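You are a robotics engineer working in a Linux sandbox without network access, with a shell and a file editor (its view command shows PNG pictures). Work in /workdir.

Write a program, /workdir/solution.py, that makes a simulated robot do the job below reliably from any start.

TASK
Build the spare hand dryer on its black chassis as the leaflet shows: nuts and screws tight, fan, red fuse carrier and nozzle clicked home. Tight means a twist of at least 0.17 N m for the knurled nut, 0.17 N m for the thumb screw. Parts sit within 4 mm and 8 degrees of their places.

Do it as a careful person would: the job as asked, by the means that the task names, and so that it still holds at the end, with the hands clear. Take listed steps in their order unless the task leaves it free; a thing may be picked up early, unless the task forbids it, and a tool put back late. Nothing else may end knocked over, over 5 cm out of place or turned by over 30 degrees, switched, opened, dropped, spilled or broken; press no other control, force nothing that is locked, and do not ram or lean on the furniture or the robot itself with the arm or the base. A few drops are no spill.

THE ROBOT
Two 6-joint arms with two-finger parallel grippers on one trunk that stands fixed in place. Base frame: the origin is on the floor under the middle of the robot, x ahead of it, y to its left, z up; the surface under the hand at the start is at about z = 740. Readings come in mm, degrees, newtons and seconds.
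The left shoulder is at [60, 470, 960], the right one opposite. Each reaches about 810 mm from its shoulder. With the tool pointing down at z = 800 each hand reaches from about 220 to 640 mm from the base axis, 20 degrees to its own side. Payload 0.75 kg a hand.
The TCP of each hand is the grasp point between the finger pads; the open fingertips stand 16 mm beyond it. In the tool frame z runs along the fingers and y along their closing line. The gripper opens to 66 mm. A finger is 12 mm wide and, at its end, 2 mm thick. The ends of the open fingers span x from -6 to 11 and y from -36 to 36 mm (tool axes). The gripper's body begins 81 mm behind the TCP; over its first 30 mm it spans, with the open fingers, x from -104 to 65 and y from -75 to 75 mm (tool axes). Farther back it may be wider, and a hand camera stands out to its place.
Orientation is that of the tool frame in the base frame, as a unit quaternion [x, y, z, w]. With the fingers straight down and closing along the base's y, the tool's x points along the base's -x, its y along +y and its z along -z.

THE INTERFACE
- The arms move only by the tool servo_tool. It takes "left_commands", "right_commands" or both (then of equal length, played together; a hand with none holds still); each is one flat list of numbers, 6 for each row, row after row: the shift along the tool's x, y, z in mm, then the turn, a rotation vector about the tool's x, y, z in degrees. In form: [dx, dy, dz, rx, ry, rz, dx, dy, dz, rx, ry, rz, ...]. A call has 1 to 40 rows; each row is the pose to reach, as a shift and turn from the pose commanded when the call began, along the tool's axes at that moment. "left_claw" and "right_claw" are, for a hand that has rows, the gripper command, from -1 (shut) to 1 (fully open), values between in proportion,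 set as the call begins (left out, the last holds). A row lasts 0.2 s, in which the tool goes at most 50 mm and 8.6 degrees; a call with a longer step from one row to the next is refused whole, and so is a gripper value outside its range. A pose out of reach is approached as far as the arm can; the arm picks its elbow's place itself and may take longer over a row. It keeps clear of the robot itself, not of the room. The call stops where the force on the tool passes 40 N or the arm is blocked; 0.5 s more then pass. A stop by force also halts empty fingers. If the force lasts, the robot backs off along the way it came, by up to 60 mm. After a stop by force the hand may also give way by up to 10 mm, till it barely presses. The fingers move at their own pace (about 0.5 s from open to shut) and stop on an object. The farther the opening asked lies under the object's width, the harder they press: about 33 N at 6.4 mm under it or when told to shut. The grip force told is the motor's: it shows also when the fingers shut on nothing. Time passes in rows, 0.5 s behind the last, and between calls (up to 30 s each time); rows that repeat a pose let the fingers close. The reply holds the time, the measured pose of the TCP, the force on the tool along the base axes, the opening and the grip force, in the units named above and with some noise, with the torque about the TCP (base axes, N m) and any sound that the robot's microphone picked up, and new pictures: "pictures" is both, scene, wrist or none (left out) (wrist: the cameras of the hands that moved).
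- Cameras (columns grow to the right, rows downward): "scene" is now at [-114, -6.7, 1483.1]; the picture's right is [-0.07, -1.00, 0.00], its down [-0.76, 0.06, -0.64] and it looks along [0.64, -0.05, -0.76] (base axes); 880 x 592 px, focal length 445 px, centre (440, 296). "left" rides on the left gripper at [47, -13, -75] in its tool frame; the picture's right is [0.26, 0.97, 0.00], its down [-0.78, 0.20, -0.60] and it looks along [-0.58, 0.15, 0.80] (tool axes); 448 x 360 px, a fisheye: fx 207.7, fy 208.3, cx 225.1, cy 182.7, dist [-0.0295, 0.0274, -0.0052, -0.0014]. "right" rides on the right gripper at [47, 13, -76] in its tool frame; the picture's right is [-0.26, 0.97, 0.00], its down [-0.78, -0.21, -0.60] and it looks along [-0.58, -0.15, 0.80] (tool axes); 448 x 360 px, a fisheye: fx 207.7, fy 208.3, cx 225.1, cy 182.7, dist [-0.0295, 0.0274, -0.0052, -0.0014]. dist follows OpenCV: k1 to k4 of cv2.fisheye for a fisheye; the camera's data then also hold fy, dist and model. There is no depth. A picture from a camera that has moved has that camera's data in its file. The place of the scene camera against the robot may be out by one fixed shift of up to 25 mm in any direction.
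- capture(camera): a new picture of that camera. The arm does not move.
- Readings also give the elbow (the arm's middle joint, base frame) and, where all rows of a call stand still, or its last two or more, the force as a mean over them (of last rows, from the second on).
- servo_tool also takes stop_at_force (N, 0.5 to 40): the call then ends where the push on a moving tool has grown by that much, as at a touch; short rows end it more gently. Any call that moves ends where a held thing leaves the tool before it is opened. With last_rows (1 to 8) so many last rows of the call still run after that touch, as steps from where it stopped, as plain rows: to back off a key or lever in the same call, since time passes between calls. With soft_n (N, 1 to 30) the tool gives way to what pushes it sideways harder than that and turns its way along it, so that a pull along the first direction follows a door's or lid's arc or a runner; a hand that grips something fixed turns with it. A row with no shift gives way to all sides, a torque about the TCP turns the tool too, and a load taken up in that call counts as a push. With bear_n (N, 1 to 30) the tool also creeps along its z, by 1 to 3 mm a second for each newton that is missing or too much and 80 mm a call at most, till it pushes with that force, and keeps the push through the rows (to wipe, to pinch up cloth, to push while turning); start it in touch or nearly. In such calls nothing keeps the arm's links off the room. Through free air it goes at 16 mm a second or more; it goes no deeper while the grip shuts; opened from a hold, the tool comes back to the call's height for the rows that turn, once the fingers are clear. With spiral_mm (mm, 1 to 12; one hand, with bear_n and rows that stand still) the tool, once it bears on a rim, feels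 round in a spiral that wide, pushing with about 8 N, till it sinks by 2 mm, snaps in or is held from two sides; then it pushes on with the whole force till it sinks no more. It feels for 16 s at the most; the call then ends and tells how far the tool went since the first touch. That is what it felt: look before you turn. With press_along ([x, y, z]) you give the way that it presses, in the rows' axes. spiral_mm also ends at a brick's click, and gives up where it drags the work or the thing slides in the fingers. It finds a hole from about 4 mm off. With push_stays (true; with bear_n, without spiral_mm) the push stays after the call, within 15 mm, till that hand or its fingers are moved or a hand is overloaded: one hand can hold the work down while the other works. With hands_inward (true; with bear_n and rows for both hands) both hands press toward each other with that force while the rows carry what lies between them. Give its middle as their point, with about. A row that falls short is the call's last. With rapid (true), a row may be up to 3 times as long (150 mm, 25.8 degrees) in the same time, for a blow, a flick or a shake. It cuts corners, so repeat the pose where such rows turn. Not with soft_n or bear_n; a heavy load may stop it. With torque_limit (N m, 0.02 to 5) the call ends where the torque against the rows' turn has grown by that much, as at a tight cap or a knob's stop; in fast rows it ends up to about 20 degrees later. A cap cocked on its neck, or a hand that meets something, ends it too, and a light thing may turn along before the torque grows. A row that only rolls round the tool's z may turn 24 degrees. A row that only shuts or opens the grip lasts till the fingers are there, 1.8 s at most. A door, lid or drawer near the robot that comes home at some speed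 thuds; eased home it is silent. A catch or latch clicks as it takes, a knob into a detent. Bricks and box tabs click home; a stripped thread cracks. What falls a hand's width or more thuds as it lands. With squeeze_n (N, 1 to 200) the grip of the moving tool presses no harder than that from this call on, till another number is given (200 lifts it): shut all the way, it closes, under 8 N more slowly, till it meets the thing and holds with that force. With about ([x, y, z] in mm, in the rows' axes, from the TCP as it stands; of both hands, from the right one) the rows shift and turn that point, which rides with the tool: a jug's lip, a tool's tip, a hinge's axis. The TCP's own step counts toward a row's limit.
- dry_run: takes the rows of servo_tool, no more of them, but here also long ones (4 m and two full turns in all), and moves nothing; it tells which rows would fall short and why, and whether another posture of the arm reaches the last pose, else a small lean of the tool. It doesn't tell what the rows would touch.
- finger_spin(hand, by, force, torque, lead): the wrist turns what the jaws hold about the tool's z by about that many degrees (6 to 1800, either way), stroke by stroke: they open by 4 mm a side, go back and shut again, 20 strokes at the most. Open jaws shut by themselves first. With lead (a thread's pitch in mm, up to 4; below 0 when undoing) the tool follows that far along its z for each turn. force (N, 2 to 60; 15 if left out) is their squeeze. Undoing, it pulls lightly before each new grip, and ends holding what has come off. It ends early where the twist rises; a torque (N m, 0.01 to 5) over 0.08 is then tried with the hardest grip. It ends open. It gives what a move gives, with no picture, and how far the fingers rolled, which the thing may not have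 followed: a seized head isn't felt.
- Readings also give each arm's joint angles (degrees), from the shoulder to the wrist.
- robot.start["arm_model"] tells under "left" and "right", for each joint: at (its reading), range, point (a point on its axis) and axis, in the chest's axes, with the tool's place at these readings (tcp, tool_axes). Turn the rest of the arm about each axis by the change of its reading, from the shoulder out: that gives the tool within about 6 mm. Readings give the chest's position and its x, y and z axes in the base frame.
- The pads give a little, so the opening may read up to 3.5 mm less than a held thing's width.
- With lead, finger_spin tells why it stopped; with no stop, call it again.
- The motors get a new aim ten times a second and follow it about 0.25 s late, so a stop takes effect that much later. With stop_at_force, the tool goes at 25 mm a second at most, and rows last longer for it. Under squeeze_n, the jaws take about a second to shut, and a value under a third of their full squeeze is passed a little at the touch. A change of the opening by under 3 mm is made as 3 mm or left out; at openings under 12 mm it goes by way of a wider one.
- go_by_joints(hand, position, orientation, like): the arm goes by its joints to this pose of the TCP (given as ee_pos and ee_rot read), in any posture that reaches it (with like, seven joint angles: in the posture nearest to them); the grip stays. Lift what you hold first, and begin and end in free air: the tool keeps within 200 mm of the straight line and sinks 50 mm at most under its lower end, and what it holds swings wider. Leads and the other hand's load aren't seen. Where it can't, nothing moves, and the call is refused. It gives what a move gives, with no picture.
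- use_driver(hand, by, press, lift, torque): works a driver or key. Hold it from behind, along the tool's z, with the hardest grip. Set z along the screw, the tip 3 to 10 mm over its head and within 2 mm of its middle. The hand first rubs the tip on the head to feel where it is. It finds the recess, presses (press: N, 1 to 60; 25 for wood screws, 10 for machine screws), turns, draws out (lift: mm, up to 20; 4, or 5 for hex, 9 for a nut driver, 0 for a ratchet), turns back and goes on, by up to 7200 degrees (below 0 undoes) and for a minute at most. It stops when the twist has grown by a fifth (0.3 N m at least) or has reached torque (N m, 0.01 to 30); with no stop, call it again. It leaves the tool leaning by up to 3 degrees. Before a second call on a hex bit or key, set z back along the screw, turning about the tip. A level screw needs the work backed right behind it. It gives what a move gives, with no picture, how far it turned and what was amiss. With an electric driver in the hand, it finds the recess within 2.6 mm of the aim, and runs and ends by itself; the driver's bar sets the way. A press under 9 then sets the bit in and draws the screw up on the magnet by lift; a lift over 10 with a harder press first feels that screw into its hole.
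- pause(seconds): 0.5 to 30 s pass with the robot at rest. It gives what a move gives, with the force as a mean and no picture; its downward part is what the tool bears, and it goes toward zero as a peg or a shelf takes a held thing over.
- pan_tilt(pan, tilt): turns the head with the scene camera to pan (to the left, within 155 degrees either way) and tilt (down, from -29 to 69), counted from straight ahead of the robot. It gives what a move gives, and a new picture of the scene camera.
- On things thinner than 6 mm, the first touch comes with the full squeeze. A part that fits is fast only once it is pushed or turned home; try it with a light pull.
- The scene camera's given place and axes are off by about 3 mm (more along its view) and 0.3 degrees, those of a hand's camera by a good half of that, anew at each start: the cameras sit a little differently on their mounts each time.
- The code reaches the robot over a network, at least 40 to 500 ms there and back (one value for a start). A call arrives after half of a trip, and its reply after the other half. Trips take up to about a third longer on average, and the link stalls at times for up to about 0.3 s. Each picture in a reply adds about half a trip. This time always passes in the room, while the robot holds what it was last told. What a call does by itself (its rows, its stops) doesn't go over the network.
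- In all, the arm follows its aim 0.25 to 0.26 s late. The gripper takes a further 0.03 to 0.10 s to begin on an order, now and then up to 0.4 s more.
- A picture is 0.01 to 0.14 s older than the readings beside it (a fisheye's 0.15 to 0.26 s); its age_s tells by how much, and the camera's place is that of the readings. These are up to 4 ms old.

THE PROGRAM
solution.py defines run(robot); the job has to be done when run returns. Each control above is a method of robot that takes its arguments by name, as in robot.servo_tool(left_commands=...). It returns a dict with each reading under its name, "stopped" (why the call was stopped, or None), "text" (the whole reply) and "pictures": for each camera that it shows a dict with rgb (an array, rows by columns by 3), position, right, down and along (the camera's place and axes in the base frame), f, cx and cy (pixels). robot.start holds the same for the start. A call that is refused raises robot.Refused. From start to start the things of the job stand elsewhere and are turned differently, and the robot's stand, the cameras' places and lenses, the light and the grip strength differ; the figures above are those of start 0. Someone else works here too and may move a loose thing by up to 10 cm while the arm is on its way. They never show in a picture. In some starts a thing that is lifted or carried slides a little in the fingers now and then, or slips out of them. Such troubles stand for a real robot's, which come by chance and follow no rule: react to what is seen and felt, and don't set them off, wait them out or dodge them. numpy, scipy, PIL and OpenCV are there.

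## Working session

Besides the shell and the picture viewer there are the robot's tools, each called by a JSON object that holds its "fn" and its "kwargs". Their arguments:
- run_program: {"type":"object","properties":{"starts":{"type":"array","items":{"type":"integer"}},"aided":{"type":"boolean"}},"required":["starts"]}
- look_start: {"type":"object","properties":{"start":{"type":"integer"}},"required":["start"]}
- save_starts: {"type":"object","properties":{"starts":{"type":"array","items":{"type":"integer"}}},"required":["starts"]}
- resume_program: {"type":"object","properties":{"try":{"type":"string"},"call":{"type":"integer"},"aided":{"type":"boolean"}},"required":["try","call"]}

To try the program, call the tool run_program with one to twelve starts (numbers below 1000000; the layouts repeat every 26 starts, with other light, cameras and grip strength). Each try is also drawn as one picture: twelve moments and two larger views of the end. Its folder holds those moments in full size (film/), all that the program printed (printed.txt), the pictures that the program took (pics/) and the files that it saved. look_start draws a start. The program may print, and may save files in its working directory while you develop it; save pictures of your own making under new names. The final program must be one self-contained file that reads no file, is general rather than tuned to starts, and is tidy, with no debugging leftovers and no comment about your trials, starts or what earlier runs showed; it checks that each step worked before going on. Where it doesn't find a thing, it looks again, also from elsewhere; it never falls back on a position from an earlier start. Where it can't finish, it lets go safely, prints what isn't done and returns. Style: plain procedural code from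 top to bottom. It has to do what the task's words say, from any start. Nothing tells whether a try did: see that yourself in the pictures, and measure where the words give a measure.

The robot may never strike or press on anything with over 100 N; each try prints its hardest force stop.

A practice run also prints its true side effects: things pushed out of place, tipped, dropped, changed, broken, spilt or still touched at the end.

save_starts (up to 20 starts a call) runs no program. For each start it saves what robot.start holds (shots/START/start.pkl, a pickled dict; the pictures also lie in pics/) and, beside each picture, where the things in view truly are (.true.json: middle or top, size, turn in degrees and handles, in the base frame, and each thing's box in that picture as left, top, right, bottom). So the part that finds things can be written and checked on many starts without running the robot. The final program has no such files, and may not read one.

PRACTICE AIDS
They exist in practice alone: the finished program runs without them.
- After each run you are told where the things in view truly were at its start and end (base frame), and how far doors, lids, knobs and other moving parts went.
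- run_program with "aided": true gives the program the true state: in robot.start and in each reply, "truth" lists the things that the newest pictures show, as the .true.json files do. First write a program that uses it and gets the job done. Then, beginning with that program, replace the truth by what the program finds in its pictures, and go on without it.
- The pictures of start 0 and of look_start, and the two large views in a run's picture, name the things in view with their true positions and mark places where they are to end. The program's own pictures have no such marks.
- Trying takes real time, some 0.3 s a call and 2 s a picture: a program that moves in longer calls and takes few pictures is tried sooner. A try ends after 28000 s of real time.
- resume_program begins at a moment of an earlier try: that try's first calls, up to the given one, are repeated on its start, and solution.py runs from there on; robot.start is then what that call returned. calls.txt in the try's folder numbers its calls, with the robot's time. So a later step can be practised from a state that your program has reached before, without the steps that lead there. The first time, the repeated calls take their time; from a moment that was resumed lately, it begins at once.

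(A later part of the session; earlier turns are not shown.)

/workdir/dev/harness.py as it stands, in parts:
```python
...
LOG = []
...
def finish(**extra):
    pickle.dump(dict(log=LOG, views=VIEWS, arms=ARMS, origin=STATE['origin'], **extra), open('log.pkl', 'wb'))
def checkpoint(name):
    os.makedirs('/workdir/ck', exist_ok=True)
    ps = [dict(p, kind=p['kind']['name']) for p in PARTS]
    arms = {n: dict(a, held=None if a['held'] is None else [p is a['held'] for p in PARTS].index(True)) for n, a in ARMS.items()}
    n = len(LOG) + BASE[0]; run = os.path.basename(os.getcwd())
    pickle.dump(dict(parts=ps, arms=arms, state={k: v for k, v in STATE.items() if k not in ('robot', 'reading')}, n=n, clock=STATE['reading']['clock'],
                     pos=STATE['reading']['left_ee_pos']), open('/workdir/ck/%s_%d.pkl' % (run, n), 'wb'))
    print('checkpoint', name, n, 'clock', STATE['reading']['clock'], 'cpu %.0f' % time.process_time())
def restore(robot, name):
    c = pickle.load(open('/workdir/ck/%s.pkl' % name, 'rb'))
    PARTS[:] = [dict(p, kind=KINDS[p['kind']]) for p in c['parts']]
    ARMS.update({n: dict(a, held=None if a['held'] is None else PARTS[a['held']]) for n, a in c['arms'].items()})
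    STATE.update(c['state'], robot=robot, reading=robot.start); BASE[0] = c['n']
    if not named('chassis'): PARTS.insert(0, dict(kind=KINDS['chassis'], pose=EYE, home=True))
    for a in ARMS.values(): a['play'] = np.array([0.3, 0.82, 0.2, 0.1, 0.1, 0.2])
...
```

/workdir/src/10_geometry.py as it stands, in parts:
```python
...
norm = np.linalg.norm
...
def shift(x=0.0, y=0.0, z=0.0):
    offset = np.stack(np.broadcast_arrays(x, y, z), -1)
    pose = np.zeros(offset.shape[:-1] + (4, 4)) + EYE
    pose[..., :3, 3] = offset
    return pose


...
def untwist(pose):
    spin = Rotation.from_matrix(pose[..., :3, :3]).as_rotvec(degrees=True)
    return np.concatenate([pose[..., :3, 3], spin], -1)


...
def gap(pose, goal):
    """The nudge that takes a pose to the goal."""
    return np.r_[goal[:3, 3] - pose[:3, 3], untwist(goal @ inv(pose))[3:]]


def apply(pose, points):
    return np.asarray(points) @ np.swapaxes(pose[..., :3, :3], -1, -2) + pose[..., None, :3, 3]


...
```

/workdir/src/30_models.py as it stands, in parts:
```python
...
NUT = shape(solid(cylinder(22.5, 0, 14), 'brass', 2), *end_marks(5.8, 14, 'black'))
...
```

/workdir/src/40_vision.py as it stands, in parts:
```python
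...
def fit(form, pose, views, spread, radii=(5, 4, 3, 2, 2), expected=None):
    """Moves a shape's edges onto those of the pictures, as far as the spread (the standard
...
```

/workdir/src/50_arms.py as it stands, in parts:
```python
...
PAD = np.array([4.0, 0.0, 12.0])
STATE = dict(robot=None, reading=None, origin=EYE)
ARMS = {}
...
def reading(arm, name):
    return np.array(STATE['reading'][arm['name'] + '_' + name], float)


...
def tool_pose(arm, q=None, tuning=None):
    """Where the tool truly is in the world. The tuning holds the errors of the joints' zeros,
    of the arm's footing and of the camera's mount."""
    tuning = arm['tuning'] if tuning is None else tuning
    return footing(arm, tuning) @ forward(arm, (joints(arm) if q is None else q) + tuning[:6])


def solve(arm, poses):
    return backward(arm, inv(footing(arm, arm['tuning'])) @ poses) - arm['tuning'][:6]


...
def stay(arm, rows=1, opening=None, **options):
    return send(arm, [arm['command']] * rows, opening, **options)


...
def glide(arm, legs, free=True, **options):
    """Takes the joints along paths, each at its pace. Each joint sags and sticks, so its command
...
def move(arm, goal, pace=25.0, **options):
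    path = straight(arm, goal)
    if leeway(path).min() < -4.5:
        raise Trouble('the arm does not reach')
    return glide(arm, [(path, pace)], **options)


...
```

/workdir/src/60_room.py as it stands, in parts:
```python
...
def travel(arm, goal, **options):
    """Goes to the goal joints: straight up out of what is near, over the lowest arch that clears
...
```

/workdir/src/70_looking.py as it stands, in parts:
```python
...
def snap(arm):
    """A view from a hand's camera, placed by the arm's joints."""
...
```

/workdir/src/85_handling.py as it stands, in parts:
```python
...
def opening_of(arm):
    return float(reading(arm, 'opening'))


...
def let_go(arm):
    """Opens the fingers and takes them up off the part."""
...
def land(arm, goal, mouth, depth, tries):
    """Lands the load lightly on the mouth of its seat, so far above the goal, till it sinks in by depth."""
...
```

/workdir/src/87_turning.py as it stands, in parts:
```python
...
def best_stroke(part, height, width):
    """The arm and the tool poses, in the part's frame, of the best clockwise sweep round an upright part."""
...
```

```bash
cd /workdir; cat src/75_finding.py src/80_planning.py
```

```text
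# ---------------------------------------------------------------- finding the parts

SEARCH_X, SEARCH_Y = np.arange(-236, 181, 3), np.arange(-400, 456, 3)
SURE = 0.45
RIVALS = {'motor mount': 'thumb screw', 'thumb screw': 'motor mount'}


def middle_of(kind, pose):
    return apply(pose, kind['middle'])[0]


def misfit(kind, pose, goal):
    """How far, and by how many degrees, a part is from a goal, or from any pose that looks the same."""
    between = (inv(goal @ kind['alike']) @ pose)[:, :3, :3]
    if kind['round']:
        angle = np.arccos(min(between[:, 2, 2].max(), 1))
    else:
        angle = np.arccos(np.clip((np.trace(between, axis1=1, axis2=2).max() - 1) / 2, -1, 1))
    return norm(middle_of(kind, pose) - middle_of(kind, goal)), np.degrees(angle)


def without_known(views):
    """The views with the known things blanked out, but for the holder, in which screws may stand."""
    views = [dict(view, clear=view['clear'].copy(), hues={}) for view in views]
    for view in views:
        for form, pose in things():
            if form is not HOLDER:
                blank_out(view, form, pose, 2)
    return views


def focus(views, spot, radius, skip=None):
    """The views that show a spot, each with the things that may hide some of what lies there."""
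    cloud = spot + grid(*[np.linspace(-radius, radius, 5)] * 3)
    cloud[:, 2] = np.maximum(cloud[:, 2], 1)
    hulls, shown = blockers(skip), []
    for view in views:
        eye = view['pose'][:3, 3]
        view = dict(view, blockers=[hull for hull in hulls if hidden(cloud, eye, [hull]).any()])
        share = (sample(view['clear'], project(view, cloud)) * ~hidden(cloud, eye, view['blockers'])).mean()
        if share > 0.15:
            shown.append((share * view['focal'][0] / norm(eye - spot), view))
    return [view for _, view in sorted(shown, key=lambda entry: -entry[0])]


def clues(kind, views):
    """The spots where most views show the kind's telling colour and no known thing lies, the likeliest first."""
    colour, height, radius = kind['clue']
    points = grid(SEARCH_X, SEARCH_Y, [height]).reshape(len(SEARCH_X), len(SEARCH_Y), 3)
    total, weights = np.zeros(points.shape[:2]), np.full(points.shape[:2], 0.3)
    for view in views:
        pixels, eye = project(view, points), view['pose'][:3, 3]
        weight = (view['focal'][0] / norm(points - eye, axis=2)) ** 2
        total += weight * sample(likeness(view, colour), pixels)
        weights += weight * sample(view['clear'], pixels)
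    likely = cv2.GaussianBlur((total - 0.3) / weights, (0, 0), radius / 5)
    ground = height_at(relief(1), points)
    free = (ground < 1) | (abs(ground - 14) < 1.2) & (kind['form'] is SCREW)
    peaks = np.nonzero(free & (likely >= cv2.dilate(likely * free - ~free, np.ones((7, 7)))))
    return points[peaks][np.argsort(-likely[peaks])]


def resting_poses(kind, spot, heights):
    """The ways a part may lie at a spot: flat, or leaning where the ground falls away. Also how much the ground varies."""
    ring = grid(*[np.linspace(-1, 1, 9)] * 2, [0]) * (min(kind['radius'], 32) + 3)
    ground = np.minimum(height_at(heights, spot + ring), DECK + 2)
    lies = kind['lies']
    if np.ptp(ground) > 3 and kind['radius'] < 60:
        downhill = np.degrees(np.arctan2(*(-(ground - ground.mean()) @ ring)[1::-1]))
        lies = products(turn('z', downhill), turn('y', [0, 17, 34]), turn('z', -downhill), lies)
    poses = shift(*spot[:2]) @ lies @ shift(*-kind['middle'])
    lowest = apply(poses, kind['form']['corners'])[..., 2].min(1)
    rises = -headroom(np.minimum(heights, DECK + 2), poses, kind['points'])
    level = abs(lies[:, 2, :3]).max(1) > 0.99
    sunk = [(shift(z=floor - lowest) @ poses)[level & (rises + lowest > floor + 3)] for floor in (TABLE, 0) if floor >= ground.min()]
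    poses = np.vstack([shift(z=rises) @ poses] + sunk)
    return poses, np.ptp(ground)


def tidy(kind, pose):
    """A round part's pose spun so that its y axis is level."""
    if kind['round']:
        return pose @ turn('z', np.degrees(np.arctan2(pose[2, 1], pose[2, 0])))
    return pose


def examine(kind, spot, views, reach, skip=None):
    """The pose in which a part of this kind best suits the views around a spot, how well it does,
    and by how much better than when turned some other way."""
    views, form = focus(views, spot, reach + kind['radius'], skip)[:5], kind['form']
    if not views:
        return -1, 0, None
    heights = relief(0, skip)
    poses, uneven = resting_poses(kind, spot, heights)
    spread = [5, 5, 4, 10, 10, 10] if uneven > 3 else [5, 5, 1, 1, 1, 10]

    def tried(seed):
        pose, _, matched, length = fit(form, seed, views, spread, (7, 5, 4, 3, 2, 2))
        afloat = np.clip(headroom(heights, pose[None], kind['points'])[0] / 3 - 1, 0, 1)
        return suits(form, pose, views)[0][0] + matched - (0.4 + afloat) * length, length, pose

    found = [tried(seed) for seed in slide(form, poses, views, reach, reach / 6)[:5 if kind['radius'] > 20 else 10]]
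    best = max(found, key=lambda entry: entry[0])[2]
    found += [tried(best @ swap) for swap in kind['swaps']]
    score, length, pose = max(found, key=lambda entry: entry[0])
    others = [entry[0] for entry in found if misfit(kind, entry[2], pose)[1] > 20]
    return score / (length + 60), (score - max(others, default=0)) / min(length + 60, 600), tidy(kind, pose)


def work():
    """The part by which the work is seen: the chassis, till the cover hides it."""
    return [part for part in named('chassis') + named('cover') if part['home']][-1]


def overview():
    """Views of the whole table: the scene camera's, and the hands' from above."""
    views = [scene_view()]
    base, base_pose = work()['kind']['form'], work()['pose']
    seen, _, matched, length = fit(base, base_pose, views, [4, 4, 4, 0.2, 0.2, 0.2])
    if matched > 0.4 * length:
        views[0]['pose'] = base_pose @ inv(seen) @ views[0]['pose']
    for x, y in [(60, -170), (60, -330), (-140, -330), (-140, -170), (-160, -30),
                 (-150, 110), (-140, 240), (-130, 380), (50, 380), (60, 260), (60, 140)]:
        views.append(look(np.array([x, y, 10.0]), 230, steep=1.5, lift=15))
    return views


def guesses(kind, views, searched=()):
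    """Poses where the views may show a part of this kind, the likeliest first."""
    views, found = without_known(views), []
    spots = [spot for spot in clues(kind, views) if all(norm(spot[:2] - other[:2]) > 12 for other in searched)]
    for spot in spots[:8]:
        if all(norm(spot[:2] - middle_of(kind, pose)[:2]) > 12 for _, pose in found):
            quality, _, pose = examine(kind, spot, views, 6 + kind['radius'] / 3)
            if quality > 0.1:
                found.append((quality, pose))
            if quality > SURE + 0.2:
                break
    return [pose for _, pose in sorted(found, key=lambda entry: -entry[0])]


def inspect(part, spot):
    """Looks closely at a spot from several sides, till it is clear how the part lies there, or that it does not."""
    kind, views = part['kind'], []
    while len(views) < 5:
        views.append(look(spot, 110 + 1.3 * kind['radius'], views, 0.15, 12 + kind['radius'] / 8, part))
        if len(views) > 1:
            quality, margin, pose = examine(kind, spot, views, 9 + kind['radius'] / 6, part)
            print('  inspect', kind['name'], spot.round(), len(views), round(quality, 2), round(margin, 2))
            if quality > SURE and margin > 0.12 or quality < 0.15 and len(views) > 2:
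                break
    if quality < SURE - 0.1:
        return False
    if kind['name'] in RIVALS and examine(KINDS[RIVALS[kind['name']]], spot, views, 9, part)[0] > quality:
        return False
    part['pose'] = pose
    return True


def find(part, views):
    """Finds a part wherever the views hint at it; failing that, in new views."""
    part['pose'], searched = None, []
    for _ in range(3):
        for pose in guesses(part['kind'], views or overview(), searched)[:4]:
            part['pose'] = pose
            searched.append(middle_of(part['kind'], pose))
            if inspect(part, searched[-1]):
                return
            part['pose'] = None
        views = None
    raise Trouble('the %s is not to be found' % part['kind']['name'])


def take_stock():
    """Places every part roughly, so that the hands can go low, and then makes sure of each."""
    views, loose = overview(), [part for part in PARTS if not part['home']]
    for part in loose:
        part['pose'] = next(iter(guesses(part['kind'], views)), None)
    for part in sorted(loose, key=lambda part: 0 if part['pose'] is None else -part['pose'][1, 3]):
        if part['pose'] is None or not inspect(part, middle_of(part['kind'], part['pose'])):
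            part['pose'] = None
    for part in loose:
        if part['pose'] is None:
            find(part, views)


# ---------------------------------------------------------------- choosing how to take a part

NEVER = 1e4
TRANSFER = 100
OPEN_BY = 14


def opening_for(width):
    return min(width + OPEN_BY, WIDEST)


def tool_costs(arm, tools, opening, maps, slant=3):
    """What it costs the arm to be at each tool pose, in tilt and in lack of room. The maps are
    reliefs with a narrow and with a wide margin; slant is how far the closing line may be from level."""
    tilt = angle_between(tools[:, :3, 2], (0, 0, -1))
    costs = np.full(len(tools), NEVER)
    good = np.nonzero((tilt < 68) & (abs(tools[:, 2, 1]) < np.sin(np.radians(slant))))[0]
    room = np.minimum(leeway(solve(arm, tools[good])), leeway(solve(arm, shift(z=35) @ tools[good])) + 1)
    good, room = good[room > 2], room[room > 2]
    tight, wide = [headroom(heights, tools[good], hand_points(opening)) for heights in maps]
    costs[good] = (0.3 * tilt[good] + 0.8 * np.maximum(tilt[good] - 45, 0) + 3 * np.maximum(12 - room, 0)
                   + 60 * abs(tools[good, 2, 1]) + 8 * np.maximum(2.5 - tight, 0) + 25 * (wide < 0) + NEVER * (tight < 0.5))
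    return costs


def grasps(arm, kind, poses, maps, slant=3, seated=False):
    """For each pose of a part and each grip: the cost of the arm's best way to hold it so, and the
    look-alike of the pose that goes with it."""
    alikes = poses[:, None] @ kind['alike']
    tools = alikes[:, :, None] @ kind['grips']
    costs = np.empty(tools.shape[:3])
    for width in set(kind['widths']):
        chosen = tools[:, :, kind['widths'] == width]
        found = tool_costs(arm, chosen.reshape(-1, 4, 4), opening_for(width), maps, slant)
        costs[:, :, kind['widths'] == width] = found.reshape(chosen.shape[:3])
    if seated:
        tilt = angle_between(tools[..., :3, 2], (0, 0, -1))
        costs += 0.3 * tilt + 5 * np.maximum(tilt - 32, 0)
    return costs.min(1), alikes[np.arange(len(poses))[:, None], costs.argmin(1)]


def free_spots(part, count=7):
    """Places on the board, well apart, with room to set the part down. Those that both arms reach come first."""
    room = cv2.distanceTransform((abs(relief(0, part)) < 1).astype(np.uint8), cv2.DIST_L2, 5)
    spots = grid(np.arange(-190, 121, 10), np.arange(-370, 371, 10), [0])
    spare = height_at(room, spots) - min(part['kind']['radius'], 36)
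    distances = [norm((spots + STATE['origin'][:3, 3] - arm['shoulder'])[:, :2], axis=1) for arm in ARMS.values()]
    worth = np.where(spare > 3, 2 * np.minimum(spare, 30) - np.max(distances, 0), -NEVER)
    chosen = []
    while len(chosen) < count and worth.max() > -NEVER:
        chosen.append(spots[worth.argmax()])
        worth[norm(spots - chosen[-1], axis=1) < 30 + 12 * len(chosen)] = -NEVER
    return np.reshape(chosen, (-1, 3))


def stages(part):
    """The poses in which the part can be set down on the way, and a cost for how easily it tips or rolls there."""
    kind = part['kind']
    lies = kind['lies'] @ shift(*-kind['middle'])
    corners = apply(lies, kind['form']['corners'])
    lowest = corners[..., 2].min(1)
    feet = np.where(corners[..., 2:] < lowest[:, None, None] + 1, corners[..., :2] @ ROUND[:, :2, 0].T, -1)
    risks = np.minimum(-8 * lowest / np.maximum(feet.max(1).min(1), 0.1), 60)
    spots = free_spots(part)
    poses = products(shift(*spots.T), shift(z=-lowest) @ lies)
    clear, roomy = [abs(height_at(relief(margin, part), apply(poses, kind['points']))).max(1) < 1 for margin in (6, 16)]
    return poses[clear], (np.tile(risks, len(spots)) + 20 * ~roomy)[clear]


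def plan(part, seat):
    """The first transfer of the cheapest way to the seat, which may lead over stages where the part
    is set down and taken anew. Returns the whole cost, the arm, the grip, the look-alike of the
    part's pose to take it at, the pose to bring it to, and whether that is the seat."""
    kind, arms = part['kind'], list(ARMS.values())
    maps = relief(3, part), relief(9, part)

    def table(poses, **options):
        costs, alikes = zip(*[grasps(arm, kind, poses, maps, **options) for arm in arms])
        return np.hstack(costs) + np.tile(kind['flaws'], 2), np.hstack(alikes)

    starts, start_poses = table(part['pose'][None], slant=36)
    ends, end_poses = table(seat[None], seated=True)
    onward = ends
    if (starts + ends).min() > 0.8 * TRANSFER:
        poses, risks = stages(part)
        stops, stop_poses = table(poses)
        end_poses = np.vstack([end_poses, stop_poses])
        for _ in range(3):
            remaining = TRANSFER + risks + (stops + onward.min(0)).min(1)
            onward = np.vstack([ends, stops + remaining[:, None]])
    end, way = np.unravel_index((starts + onward).argmin(), onward.shape)
    side, grip = divmod(way, len(kind['grips']))
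    return starts[0, way] + onward[end, way], arms[side], grip, start_poses[0, way], end_poses[end, way], end == 0
```

```bash
cd /workdir; cat src/85_handling.py src/87_turning.py dev/harness.py dev/common.py dev/x8.py dev/x3.py dev/build.sh
```

```text
# ---------------------------------------------------------------- seeing things again, close to the hand

def best_fit(form, seeds, view, spread, expected):
    """The best of the fits from several seeds, and how well it suits the view."""
    found = []
    for seed in seeds:
        pose, _, matched, length = fit(form, seed, [view], spread, (6, 4, 3, 2, 2), expected)
        score = suits(form, pose, [view])[0][0] + matched - 0.4 * length
        found.append((score, score / (length + 60), pose))
    return max(found, key=lambda entry: entry[0])[:0:-1]


def seen_again(arm, view, part, pose, reach=6):
    """Where a view shows a part that should be at about this pose, and how well. Only large things
    tell their height in a single view."""
    form, view = part['kind']['form'], dict(view, blockers=blockers(part))
    spread = np.diag(np.square([reach / 2, reach / 2, 0.15, 0.3, 0.3, reach / 2]))
    if part['kind']['radius'] > 100:
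        spread += spread_seen(arm, view, pose)
    turned = [nudge(pose, np.r_[0, 0, 0, 0, 0, angle]) for angle in np.arange(-(reach // 6), reach // 6 + 1) * 2]
    return best_fit(form, [pose] + slide(form, turned, [view], reach, reach / 8)[:1], view, spread, pose)


def move_work(part, seen):
    """Slides the chassis, with all that is on it, so that this part of it is where it was seen."""
    motion = nudge(part['pose'], gap(part['pose'], seen) * (1, 1, 0, 0, 0, 1)) @ inv(part['pose'])
    for other in PARTS:
        if other['home']:
            other['pose'] = motion @ other['pose']


def sight(arm, view, base):
    """Where the view shows this part of the work."""
    for reach in (6, 20):
        seen, quality = seen_again(arm, view, base, base['pose'], reach)
        print('   sight', base['kind']['name'], gap(base['pose'], seen), round(quality, 2))
        if quality > 0.3:
            move_work(base, seen)
            return seen
    raise Trouble('the %s does not show' % base['kind']['name'])


def feel_load(arm, view, looseness):
    """Mends the hold by where the view shows the part between the fingers; by much only if it has clearly slid."""
    form, tool = arm['held']['kind']['form'], view['tool']
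    pads, pose = tool @ shift(*PAD), tool @ arm['hold']
    carry = lever(pads[:3, 3] - pose[:3, 3]) @ np.kron(np.eye(2), tool[:3, :3])
    firm, loose = [carry @ np.diag(np.square(spread)) @ carry.T
                   for spread in (looseness * np.array([1, 0.3, 0.5, 1, 3, 1.5]), [5, 0.4, 4, 2, 12, 2])]
    slips = products(shift(*grid([-5, 0, 5], [0], [-4, 0, 4]).T), turn('y', [-14, 0, 14]))
    seen, quality = best_fit(form, [pose], view, firm, pose)
    slid, slid_quality = best_fit(form, pads @ slips @ inv(pads) @ pose, view, loose, pose)
    print('   hold', untwist(inv(pads) @ seen @ inv(pose) @ pads), round(quality, 2), opening_of(arm), untwist(inv(pads) @ slid @ inv(pose) @ pads).round(1), round(slid_quality, 2))
    if slid_quality > max(quality + 0.25, 0.3):
        seen = slid
    arm['hold'], arm['held']['pose'] = inv(tool) @ seen, seen


# ---------------------------------------------------------------- taking and putting down

def opening_of(arm):
    return float(reading(arm, 'opening'))


def load_pose(arm):
    return tool_pose(arm) @ arm['hold']


def check_grip(arm):
    if not -6 < opening_of(arm) - arm['width'] < 4:
        raise Trouble('the %s is not in the fingers' % arm['held']['kind']['name'])


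def way_out(tool, distance):
    """The shift upward, square to the closing line, by which the fingers leave or meet a part."""
    return shift(*distance * unit((0, 0, 1) - tool[2, 1] * tool[:3, 1]))


def pick(arm, part, grip, pose):
    """Takes the part, which should be at this pose, with this grip."""
    kind = part['kind']
    grip, width = kind['grips'][grip], kind['widths'][grip]
    tool = pose @ grip
    above = max(28, apply(pose, kind['form']['corners'])[:, 2].max() - apply(tool, PAD)[0, 2] + 16)
    use(arm)
    travel(arm, solve(arm, way_out(tool, above) @ tool), opening=opening_for(width), squeeze_n=200)
    seen, quality = seen_again(arm, snap(arm), part, pose)
    print('   seen', gap(pose, seen), round(quality, 2))
    if quality < 0.3:
        raise Trouble('the %s is not where it was' % kind['name'])
    tool = seen @ grip
    settle(arm, way_out(tool, above - 8) @ tool, 2.0)
    move(arm, way_out(tool, 2) @ tool, 10)
    settle(arm, tool, 1.2)
    print('   at', gap(tool @ shift(*PAD), tool_pose(arm) @ shift(*PAD)))
    stay(arm, opening=0, squeeze_n=kind['squeeze'])
    hold = inv(tool_pose(arm)) @ seen
    arm.update(held=part, width=width, hold=shift(y=-apply(hold @ grip, PAD)[0, 1]) @ hold)
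    check_grip(arm)
    move(arm, way_out(tool, 20) @ tool, 10)
    check_grip(arm)
    feel_load(arm, snap(arm), 1)


def let_go(arm):
    """Opens the fingers and takes them up off the part."""
    arm['held']['pose'] = load_pose(arm)
    move(arm, tool_pose(arm), free=False)
    stay(arm, opening=opening_for(arm['width']), squeeze_n=200)
    arm['held'] = None
    move(arm, shift(z=25) @ tool_pose(arm), 10)


def carry_over(arm, goal, height):
    """Carries the load to so far above a goal, and looks at it there."""
    tool = shift(z=height) @ goal @ inv(arm['hold'])
    if leeway(solve(arm, tool)) < -4.5:
        raise Trouble('the arm does not reach with the %s held so' % arm['held']['kind']['name'])
    travel(arm, solve(arm, tool))
    check_grip(arm)
    view = snap(arm)
    feel_load(arm, view, 0.4)
    return view


def lower(arm, goal, overdrive=2.0):
    """Lowers the load to a goal on which it is to rest. Returns how far above it that ends."""
    for height in (3, -overdrive):
        if gap(goal, load_pose(arm))[2] > height + 2:
            move(arm, shift(z=height) @ goal @ inv(arm['hold']), 5, free=False)
    print('   lowered', gap(goal, load_pose(arm)), reading(arm, 'wrist_force'))
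    return gap(goal, load_pose(arm))[2]


def set_down(arm, goal):
    carry_over(arm, goal, 12)
    settle(arm, shift(z=5) @ goal @ inv(arm['hold']), 2.0)
    lower(arm, goal, 1.5)
    part = arm['held']
    let_go(arm)
    part['pose'] = nudge(goal, gap(goal, part['pose']) * (1, 1, 0, 0, 0, 1))


def outward(arm, point):
    return unit((point + STATE['origin'][:3, 3] - arm['shoulder']) * (1, 1, 0))


def land(arm, goal, mouth, depth, tries):
    """Lands the load lightly on the mouth of its seat, so far above the goal, till it sinks in by depth."""
    out = outward(arm, goal[:3, 3])
    aim = np.r_[-1.2 * out, 0, 0, 0]
    for _ in range(tries):
        tool = nudge(goal, aim) @ inv(arm['hold'])
        below = max(mouth + 2 - gap(goal, load_pose(arm))[2], 0)
        up = solve(arm, np.array([shift(z=below) @ tool_pose(arm), shift(z=mouth + 5) @ tool]))
        down = solve(arm, shift(z=np.linspace(mouth + 5, mouth - 6, 4)) @ tool)
        glide(arm, [(up, 6), (down, 4)], free=False)
        check_grip(arm)
        miss = gap(goal, load_pose(arm))
        print('   land', miss - (0, 0, mouth, 0, 0, 0), reading(arm, 'wrist_force')[2])
        if miss[2] < mouth - depth:
            return True
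        aim += 0.4 * (np.r_[0.7 * out, 0, 0, 0] - miss) * (1, 1, 0, 0, 0, 1)
    return False


# ---------------------------------------------------------------- nuts and screws

STEP = 5


def best_stroke(part, height, width):
    """The arm and the tool poses, in the part's frame, of the best clockwise sweep round an upright part."""
    maps, best = (relief(3, part), relief(7, part)), (-NEVER, None, None)
    for arm in ARMS.values():
        for pitch in range(-50, 51, 5):
            grips = turn('z', -np.arange(0, 720, STEP)) @ shift(z=height) @ turn('y', 180 + pitch) @ shift(*-PAD)
            tools = shift(*part['pose'][:3, 3]) @ grips
            costs = tool_costs(arm, tools, width + 10, maps)
            costs[1:] += NEVER * (abs(np.diff(solve(arm, tools), axis=0)).max(1) > 3 * STEP)
            for count in range(4, 38):
                worth = 60 * np.log(count) - np.lib.stride_tricks.sliding_window_view(costs, count).max(1)
                if worth.max() > best[0]:
                    best = worth.max(), arm, grips[worth.argmax():][:count]
    return best

# ---- development harness
import pickle, time, traceback, sys, os
np.set_printoptions(precision=2, suppress=True, linewidth=170)
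LOG = []
_call = call
def call(control, **kw):
    t = time.time()
    r = _call(control, **kw)
    LOG.append((control, kw, {k: v for k, v in r.items() if k != 'pictures'}, time.time() - t))
    if r.get('stopped'): print('#%d stopped: %s' % (len(LOG) + BASE[0], r['stopped']))
    for k in r:
        if 'sound' in k or 'hear' in k: print('#%d %s: %s' % (len(LOG) + BASE[0], k, r[k]))
    return r
BASE = [0]
VIEWS = []
def keep(view, **extra):
    VIEWS.append(dict({k: v for k, v in view.items() if k not in ('tone', 'grain', 'hues', 'rgb', 'clear')}, rgb=view['rgb'].astype('u1'),
                      clear=np.packbits(view['clear'] > .5), call=len(LOG) + BASE[0], truth=LOG[-1][2].get('truth'), **extra))
def finish(**extra):
    pickle.dump(dict(log=LOG, views=VIEWS, arms=ARMS, origin=STATE['origin'], **extra), open('log.pkl', 'wb'))
def checkpoint(name):
    os.makedirs('/workdir/ck', exist_ok=True)
    ps = [dict(p, kind=p['kind']['name']) for p in PARTS]
    arms = {n: dict(a, held=None if a['held'] is None else [p is a['held'] for p in PARTS].index(True)) for n, a in ARMS.items()}
    n = len(LOG) + BASE[0]; run = os.path.basename(os.getcwd())
    pickle.dump(dict(parts=ps, arms=arms, state={k: v for k, v in STATE.items() if k not in ('robot', 'reading')}, n=n, clock=STATE['reading']['clock'],
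                     pos=STATE['reading']['left_ee_pos']), open('/workdir/ck/%s_%d.pkl' % (run, n), 'wb'))
    print('checkpoint', name, n, 'clock', STATE['reading']['clock'], 'cpu %.0f' % time.process_time())
def restore(robot, name):
    c = pickle.load(open('/workdir/ck/%s.pkl' % name, 'rb'))
    PARTS[:] = [dict(p, kind=KINDS[p['kind']]) for p in c['parts']]
    ARMS.update({n: dict(a, held=None if a['held'] is None else PARTS[a['held']]) for n, a in c['arms'].items()})
    STATE.update(c['state'], robot=robot, reading=robot.start); BASE[0] = c['n']
    if not named('chassis'): PARTS.insert(0, dict(kind=KINDS['chassis'], pose=EYE, home=True))
    for a in ARMS.values(): a['play'] = np.array([0.3, 0.82, 0.2, 0.1, 0.1, 0.2])
_snap = snap
def snap(arm):
    v = _snap(arm); keep(v, tag=sys._getframe(1).f_code.co_name, parts=[(p['kind']['name'], p['pose']) for p in PARTS], chassis=PARTS[0]['pose'],
                         held=arm['held'] and arm['held']['kind']['name'], hold=arm.get('hold')); return v
def fetch(name, seat):
    part=min([p for p in named(name) if not p['home']],key=lambda p:plan(p,seat)[0])
    while True:
        c,arm,g,a,b,done=plan(part,seat); print(name,round(c),arm['name'],done)
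        pick(arm,part,g,a)
        if done: return arm,part,inv(seat)@b
        set_down(arm,b)
def simple(name, local, mouth, base='chassis'):
    base=named(base)[0]
    arm,part,al=fetch(name,base['pose']@local)
    for k in range(3):
        v=carry_over(arm,base['pose']@local@al,mouth+10); goal=sight(arm,v,base)@local@al
        if land(arm,goal,mouth,2.2,6): break
    else: raise Trouble('no')
    lower(arm,goal); let_go(arm); part['home']=True; snap(arm)
def run(robot):
    try:
        restore(robot,'027_start0_220'); arm=ARMS['right']; goal=STATE['goal']; part=arm['held']
        while not land(arm,goal,10,1.5,1): pass
        let_go(arm); v=snap(arm)
        seen,q=seen_again(arm,v,part,part['pose']); print(untwist(part['pose']),untwist(seen),q)
        w,arm,grips=best_stroke(part,7.5,23); print(w,arm['name'],len(grips),angle_between(grips[0][:3,2],(0,0,-1)))
        c=np.r_[goal[:2,3],part['pose'][2,3]]
        travel(arm,solve(arm,shift(*c)@shift(z=20)@grips[0]),opening=33); move(arm,shift(*c)@grips[0],8)
        for k in range(10):
            settle(arm,shift(*c)@grips[0],1.5)
            stay(arm,opening=0); z0=apply(tool_pose(arm),PAD)[0]-c; T0=reading(arm,'ft_torque')
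            r=glide(arm,[(solve(arm,shift(*c)@shift(z=-1)@grips),20)],free=False,torque_limit=0.2)
            print(k,z0,apply(tool_pose(arm),PAD)[0]-c,T0,reading(arm,'ft_torque'),reading(arm,'wrist_force'),opening_of(arm),r['text'].split('clock')[0])
            stay(arm,opening=33)
            if r['stopped']: break
            glide(arm,[(solve(arm,shift(*c)@grips[::-1]),20)])
            v=snap(arm); seen,_,m,l=fit(NUT,shift(*c),[v],[.7,.7,3,.5,.5,1]); print('    nut',untwist(seen)[:3],round(m/l,2)); c[2]=seen[2,3]
    except Exception: traceback.print_exc(file=sys.stdout)
    finish()
def run(robot):
    try:
        wake(robot); find_chassis(); TR={}
        v=scene_view(); keep(v,tag='scene'); truth=LOG[-1][2]['truth']
        global anchor
        _a=anchor
        def anchor(arm,view,**k):
            ok=_a(arm,view,**k); keep(view,tag='cal'); return ok
        for arm in ARMS.values(): calibrate(arm)
        for x,y in [(-130,-180),(-130,-330),(60,-330),(60,-180),(60,170),(60,300),(60,420),(-130,420),(-130,300),(-130,170)]:
            keep(look(np.array([x,y,10.]),240,steep=1.5,lift=20),tag='survey')
        for l in LOG: 
            for t in l[2].get('truth') or []:
                TR={k:u for k,u in TR.items() if not(k[0]==t['name'] and (norm(np.subtract(k[1],t['centre']))<8 or t['name'] not in('motor mount','knurled nut','thumb screw')))}
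                TR[t['name'],tuple(t['centre'])]=t
        O=np.array([t['centre'] for t in TR.values() if t['name']=='grey work board'][0])+(35,0,-2)
        todo=[t for t in TR.values() if 'size' in t and t['name'] not in('grey work board','dryer chassis')]
        for t in todo:
            a,b,c=t['size']
            if t['tilt']: a=b=max(a,b,c)
            PARTS.append(dict(kind=dict(form=shape(solid(block(a,b,-9,t['foot_top_z'][1]-749),'x',50))),pose=shift(*(np.array(t['centre'])-O)[:2])@turn('z',t['yaw'])))
        STATE['surveyed']=True
        for t in sorted(todo,key=lambda t:-t['centre'][1]):
            c=np.array(t['centre'])-O; vs=[]; big=max(t['size'])
            for k in range(3):
                vs.append(look(c,115+big*.75,vs,steep=.6 if k==0 else .1,lift=12+big/15)); keep(vs[-1],tag='close',thing=t,O=O)
    except Exception: traceback.print_exc(file=sys.stdout)
    finish(O=O)
#!/bin/bash
cd /workdir; cat src/*.py dev/harness.py "$@" > solution.py; python3 -c "import ast;ast.parse(open('solution.py').read())"
```

View /workdir/start0/pics/000_scene.png

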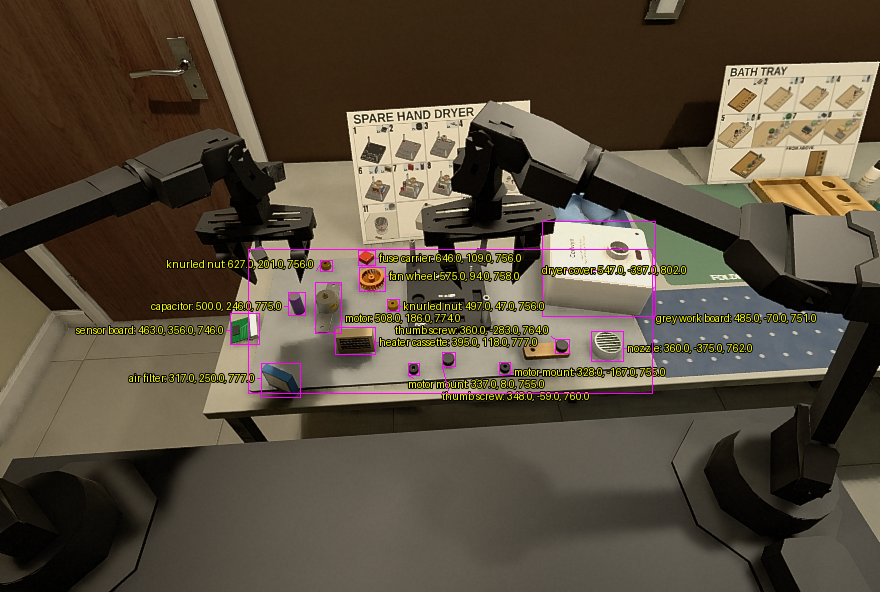

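```bash
cd /workdir; cat runs/028_start0/printed.txt | cut -c1-260; tail -3 runs/028_start0/calls.txt | cut -c1-200; cat dev/v.py dev/w.py dev/j.py dev/lib.py dev/sub.py
```

```text
   land [-1.07  0.11 -2.55  0.37 -0.09 -0.  ] 7.7
[  45.83  -58.14   37.5     0.17    0.64 -119.77] [  46.3   -58.26   37.5     0.14    0.61 -119.77] 1.3828832471179802
177.46032956205713 right 21 15.000000427661563
0 [0.04 0.25 7.08] [-0.14 -0.16  6.97] [-0.09  0.04 -0.06] [0.03 0.01 0.15] [-7.7 -6.3  2.9] 21.4 
    nut [ 46.89 -58.28  37.06] 0.8
1 [-0.38 -1.03  7.41] [-0.85  0.22  7.18] [-0.21  0.29 -0.04] [0.24 0.05 0.15] [-12.5 -10.6   3.1] 21.8 
    nut [ 46.78 -58.17  36.83] 0.8
2 [-0.14  0.4   7.42] [ 0.39 -0.03  7.2 ] [ 0.02 -0.25 -0.15] [ 0.1  -0.02  0.1 ] [-14.3 -11.9   2. ] 21.8 
    nut [ 46.92 -58.12  36.57] 0.79
3 [-0.1  -0.32  7.9 ] [-0.14  0.13  7.7 ] [ 0.01 -0.34 -0.12] [ 0.3  -0.14  0.12] [-17.4 -14.    2. ] 21.4 
    nut [ 47.1  -58.12  36.66] 0.77
4 [0.45 0.78 8.85] [1.04 0.   8.24] [ 0.06 -0.08 -0.1 ] [0.07 0.03 0.12] [-12.  -10.    2.8] 21.8 
    nut [ 46.93 -58.    35.98] 0.85
5 [-0.02 -0.8   8.56] [-0.39  0.36  8.16] [-0.01 -0.33 -0.18] [ 0.23 -0.1   0.15] [-15.2 -12.1   5.3] 21.8 
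    nut [ 47.39 -58.    36.18] 0.83
6 [-0.2  -0.63  6.67] [-0.98  0.32  6.61] [-0.24  0.08  0.13] [ 0.29 -0.17  0.16] [-15.  -12.5   1.2] 21.4 
    nut [ 46.76 -58.13  35.72] 0.79
7 [-0.47 -0.11  8.6 ] [-0.31  0.24  7.97] [-0.07  0.06 -0.11] [-0.06  0.    0.08] [-13.4 -11.5   4.1] 21.8 
    nut [ 46.58 -58.05  35.07] 0.85
8 [0.01 1.   8.55] [ 0.74 -0.21  7.84] [ 0.13 -0.14  0.01] [-0.01 -0.07  0.13] [-11.8 -12.1   1.8] 21.8 
    nut [ 46.96 -58.12  35.  ] 0.76
9 [ 0.06 -0.29  5.44] [-0.39  0.29  5.28] [-0.12  0.2  -0.05] [ 0.26 -0.12  0.12] [-15.9 -13.5   0.2] 21.4 
    nut [ 47.09 -58.09  34.86] 0.8
285 776.7 s servo_tool
286 781.0 s servo_tool
287 782.2 s servo_tool
exec(open('/workdir/dev/lib.py').read())
run=sys.argv[1]; idx=eval(sys.argv[2]); z=float(sys.argv[3]) if len(sys.argv)>3 else 2.5
L=load(run); ims=[]
print([(k,v['call'],v['tag']) for k,v in enumerate(L['views'])][-14:])
for i in idx:
    v=raw(L['views'][i]); items=[]
    if len(sys.argv)>4:
        if v['held']: items.append((KINDS[v['held']]['form'],v['tool']@v['hold']))
        items.append((CHASSIS,v['chassis']))
    im=draw(v,items,z,apply(v['tool'],PAD+(0,0,8))[0],(500,400),.7); cv2.putText(im,str(v['call']),(3,14),0,.5,(255,255,0)); ims.append(im)
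out(tile(ims,min(3,len(ims))))
exec(open('/workdir/dev/lib.py').read())
run=sys.argv[1]; idx=eval(sys.argv[2]); over=len(sys.argv)>3
L=load(run); ims=[]
print([(k,v['call'],v['tag']) for k,v in enumerate(L['views'])][-20:])
for i in idx:
    v=raw(L['views'][i]); items=[(KINDS[n]['form'],p) for n,p in v['parts'] if p is not None] if over else []
    im=draw(v,items,1.15,gamma=.7); cv2.putText(im,'%d %s'%(v['call'],v['tag']),(3,14),0,.5,(255,255,0)); ims.append(im)
out(tile(ims,min(3,len(ims))))
exec(open('/workdir/dev/lib.py').read())
L=load(sys.argv[1]); base=int(sys.argv[2]); h=sys.argv[3]; a,b=int(sys.argv[4]),int(sys.argv[5])
ARMS.update(L['arms']); STATE['origin']=L['origin']; arm=ARMS[h]; last=None
for k,(c,kw,r,t) in enumerate(L['log']):
    n=base+k+1
    if 'left_ee_pos' not in r: continue
    STATE['reading']=r; q=joints(arm); T=tool_pose(arm,q)
    if a<=n<=b:
        rows=np.reshape(kw.get(h+'_commands',np.zeros(6)),(-1,6))
        print(n,c[:5],len(rows),'pad',apply(T,PAD)[0],'dq',q-(last if last is not None else q),'F',np.array(r[h+'_wrist_force']),'T',np.array(r[h+'_ft_torque']),r[h+'_opening'],{k:v for k,v in kw.items() if 'commands' not in k}, r['stopped'] or '')
    last=q
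import glob,pickle,json,time,sys,os
for _f in sorted(glob.glob('/workdir/src/*.py')): exec(compile(open(_f).read(),_f,'exec'))
np.set_printoptions(precision=2, suppress=True, linewidth=170)
def tile(ims,n):
    ims=list(ims)
    while len(ims)%n: ims.append(ims[0]*0)
    return np.vstack([np.hstack(ims[i:i+n]) for i in range(0,len(ims),n)])
def out(im,name='m'): cv2.imwrite(f'/workdir/pics/{name}.png',np.ascontiguousarray(np.clip(im,0,255).astype('u1')[...,::-1]))
def draw(view,items,z=2,centre=None,size=None,gamma=1,mask=False):
    im=255*(view['rgb']/255)**gamma
    if mask: im=im*(0.6+0.4*view['clear'][...,None])+(1-view['clear'][...,None])*np.array([0,0,60])
    o=np.zeros(2)
    if centre is not None:
        o=np.round(project(view,np.array(centre,float))-np.array(size)/z/2); w,h=size
    else: h,w=int(im.shape[0]*z),int(im.shape[1]*z)
    M=np.array([[z,0,-o[0]*z+(z-1)/2],[0,z,-o[1]*z+(z-1)/2]],float)
    im=np.clip(cv2.warpAffine(im.astype('f4'),M,(w,h),flags=cv2.INTER_CUBIC),0,255).astype('u1').copy()
    for k,(form,pose) in enumerate(items):
        U=seen_edges(form,pose,view)[1]
        for u in (U-o)*z+(z-1)/2:
            if abs(u).max()<1e4: cv2.circle(im,(int(round(u[0])),int(round(u[1]))),0 if z<3 else 1,[(255,0,0),(0,255,0),(0,255,255),(255,0,255)][k%4],-1)
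    return im
def ortho(view,z,x0,x1,y0,y1,res):
    P=grid(np.arange(x1,x0,-res),np.arange(y1,y0,-res),[z]).reshape(len(np.arange(x1,x0,-res)),-1,3)
    return sample(view['rgb'],project(view,P))
def readtool(r,h):
    T=shift(*r[h+'_ee_pos']); T[:3,:3]=Rotation.from_quat(r[h+'_ee_rot']).as_matrix(); return T
def bundle(make,par,groups,sig=2.0,rounds=(5,4,3,2,2,2),fixed=(),quiet=False):
    """groups: dict(views,pose,spread,arg,blockers). make(par,arg)->form"""
    keys=[k for k in par if k not in fixed]; par=dict(par); p0=dict(par)
    for g in groups: g.setdefault('exp',g['pose'])
    for R in rounds:
        cache={}
        A=np.eye(len(keys))/sig**2; b=np.array([p0[k]-par[k] for k in keys])/sig**2; ms=[]
        for g in groups:
            a=g.get('arg')
            if a not in cache:
                f=make(par,a); ds=[]
                for k in keys:
                    f2=make({**par,k:par[k]+1e-4},a)
                    ds.append((f2['edges'][:,0]-f['edges'][:,0])/1e-4 if f2['edges'].shape==f['edges'].shape and abs(f2['edges'][:,0]-f['edges'][:,0]).max()<1e-3 else 0*f['edges'][:,0])
                from scipy.spatial import cKDTree
                cache[a]=f,np.array(ds),cKDTree(f['edges'][:,0])
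            f,ds,tree=cache[a]; bl=g.get('blockers',())
            g['pose'],_,m,t=fit(f,g['pose'],g['views'],g['spread'],(R,R,max(2,R-1)),g['exp']); T=g['pose']; g['m']=m/max(t,1); ms.append(g['m'])
            rows=[]
            for v in g['views']:
                P,U,J,N,ln,sg=seen_edges(f,T,v); off,sure=edge_offsets(v,U,N,sg,R)
                i=tree.query(apply(inv(T),P))[1]; pull=np.einsum('ni,nij->nj',N,J)
                w=sure*np.minimum(ln,6)/3*(sample(v['clear'],U)>.99)/(1+(off/max(.6,R/3))**2)**2
                rows.append(np.c_[np.einsum('knj,nj->nk',ds[:,i],pull@T[:3,:3]),pull,np.radians(np.cross(P-T[:3,3],pull)),off]*np.sqrt(w)[:,None])
            r=np.vstack(rows); H=r.T@r; n=len(keys); pr=np.diag(1/np.square(g['spread']))
            H[n:-1,n:-1]+=pr; H[n:-1,-1]+=pr@gap(T,g['exp'])
            Q=H[:n,n:-1]@inv(H[n:-1,n:-1]); A+=H[:n,:n]-Q@H[n:-1,:n]; b+=H[:n,-1]-Q@H[n:-1,-1]
        d=np.linalg.solve(A,b); par.update({k:par[k]+x for k,x in zip(keys,d)})
    if not quiet: print({k:round(float(par[k]),2) for k in keys},'match',np.round(np.percentile(ms,[10,50,90]),2))
    return par
def revive(v):
    h,w=v['rgb'].shape[:2]
    pic=dict(rgb=v['rgb'],f=v['focal'][0],fy=v['focal'][1],cx=v['centre'][0]+.5,cy=v['centre'][1]+.5)
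    if v['lens'] is not None: pic.update(model='fisheye',dist=v['lens'][:-1][::-1])
    n=make_view(pic,v['pose']); n.update({k:x for k,x in v.items() if k not in('rgb','clear')}); n['clear']=np.unpackbits(v['clear'])[:h*w].reshape(h,w).astype('f4'); return n
def load(run):
    L=pickle.load(open(glob.glob(f'/workdir/runs/{run}*/log.pkl')[0] if not os.path.exists(f'/workdir/runs/{run}/log.pkl') else f'/workdir/runs/{run}/log.pkl','rb')); return L
def raw(v): return dict(v,rgb=v['rgb'].astype('f4'))
def restore_ck(name):
    c = pickle.load(open('/workdir/ck/%s.pkl' % name, 'rb'))
    PARTS[:] = [dict(p, kind=KINDS[p['kind']]) for p in c['parts']]
    ARMS.update({n: dict(a, held=None if a['held'] is None else PARTS[a['held']]) for n, a in c['arms'].items()})
    STATE.update(c['state'])
    if not named('chassis'): PARTS.insert(0, dict(kind=KINDS['chassis'], pose=EYE, home=True))
def named(n): return [p for p in PARTS if p['kind']['name'] == n]
def sub(f,a,b,n=1):
    f='/workdir/'+f; s=open(f).read(); assert a in s,(f,a); open(f,'w').write(s.replace(a,b) if n==0 else s.replace(a,b,n))
def between(f,a,b,new):
    f='/workdir/'+f; s=open(f).read(); i=s.index(a); j=s.index(b,i+1) if b else len(s); open(f,'w').write(s[:i]+new+s[j:])
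```

```bash
cd /workdir; cat > dev/x9.py <<'EOF'
def truth_of(name, near=None):
    ts=[t for t in (LOG[-1][2].get('truth') or []) if t['name']==name]
    if near is not None: ts.sort(key=lambda t: norm(np.array(t['centre'])-STATE['origin'][:3,3]-near))
    return ts[0] if ts else {}
def run(robot):
    try:
        restore(robot,'027_start0_220'); arm=ARMS['right']; goal=STATE['goal']; part=arm['held']
        while not land(arm,goal,10,1.5,1): pass
        let_go(arm); v=snap(arm); print(truth_of('knurled nut',goal[:3,3])); print(LOG[-1][2]['text'][:1500])
        w,arm,grips=best_stroke(part,7.5,23)
        c=np.r_[goal[:2,3],part['pose'][2,3]]
        travel(arm,solve(arm,shift(*c)@shift(z=20)@grips[0]),opening=33); move(arm,shift(*c)@grips[0],8)
        for k in range(34):
            stay(arm,opening=0); z0=apply(tool_pose(arm),PAD)[0]-c; T0=reading(arm,'ft_torque'); t0=tool_pose(arm)
            r=glide(arm,[(solve(arm,shift(*c)@shift(z=-1)@grips),20)],free=False,torque_limit=0.2)
            print(k,z0.round(1),gap(t0,tool_pose(arm))[5].round(),reading(arm,'ft_torque')[2],reading(arm,'wrist_force')[2],opening_of(arm),end=' ')
            if r['stopped']: print(r['text'][:900]); STATE['c']=c; STATE['grips']=grips; checkpoint('seated'); break
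            stay(arm,opening=33)
            glide(arm,[(solve(arm,shift(*c)@grips[::-1]),20)])
            v=snap(arm); seen,_,m,l=fit(NUT,shift(*c),[v],[.7,.7,3,.5,.5,1]); t=truth_of('knurled nut',c); print('nut',untwist(seen)[:3].round(1),t.get('foot_top_z'),t.get('yaw'),truth_of('dryer chassis').get('yaw')); c[2]=seen[2,3]
    except Exception: traceback.print_exc(file=sys.stdout)
    finish()
EOF
dev/build.sh dev/common.py dev/x9.py
```

```text
(no output)
```

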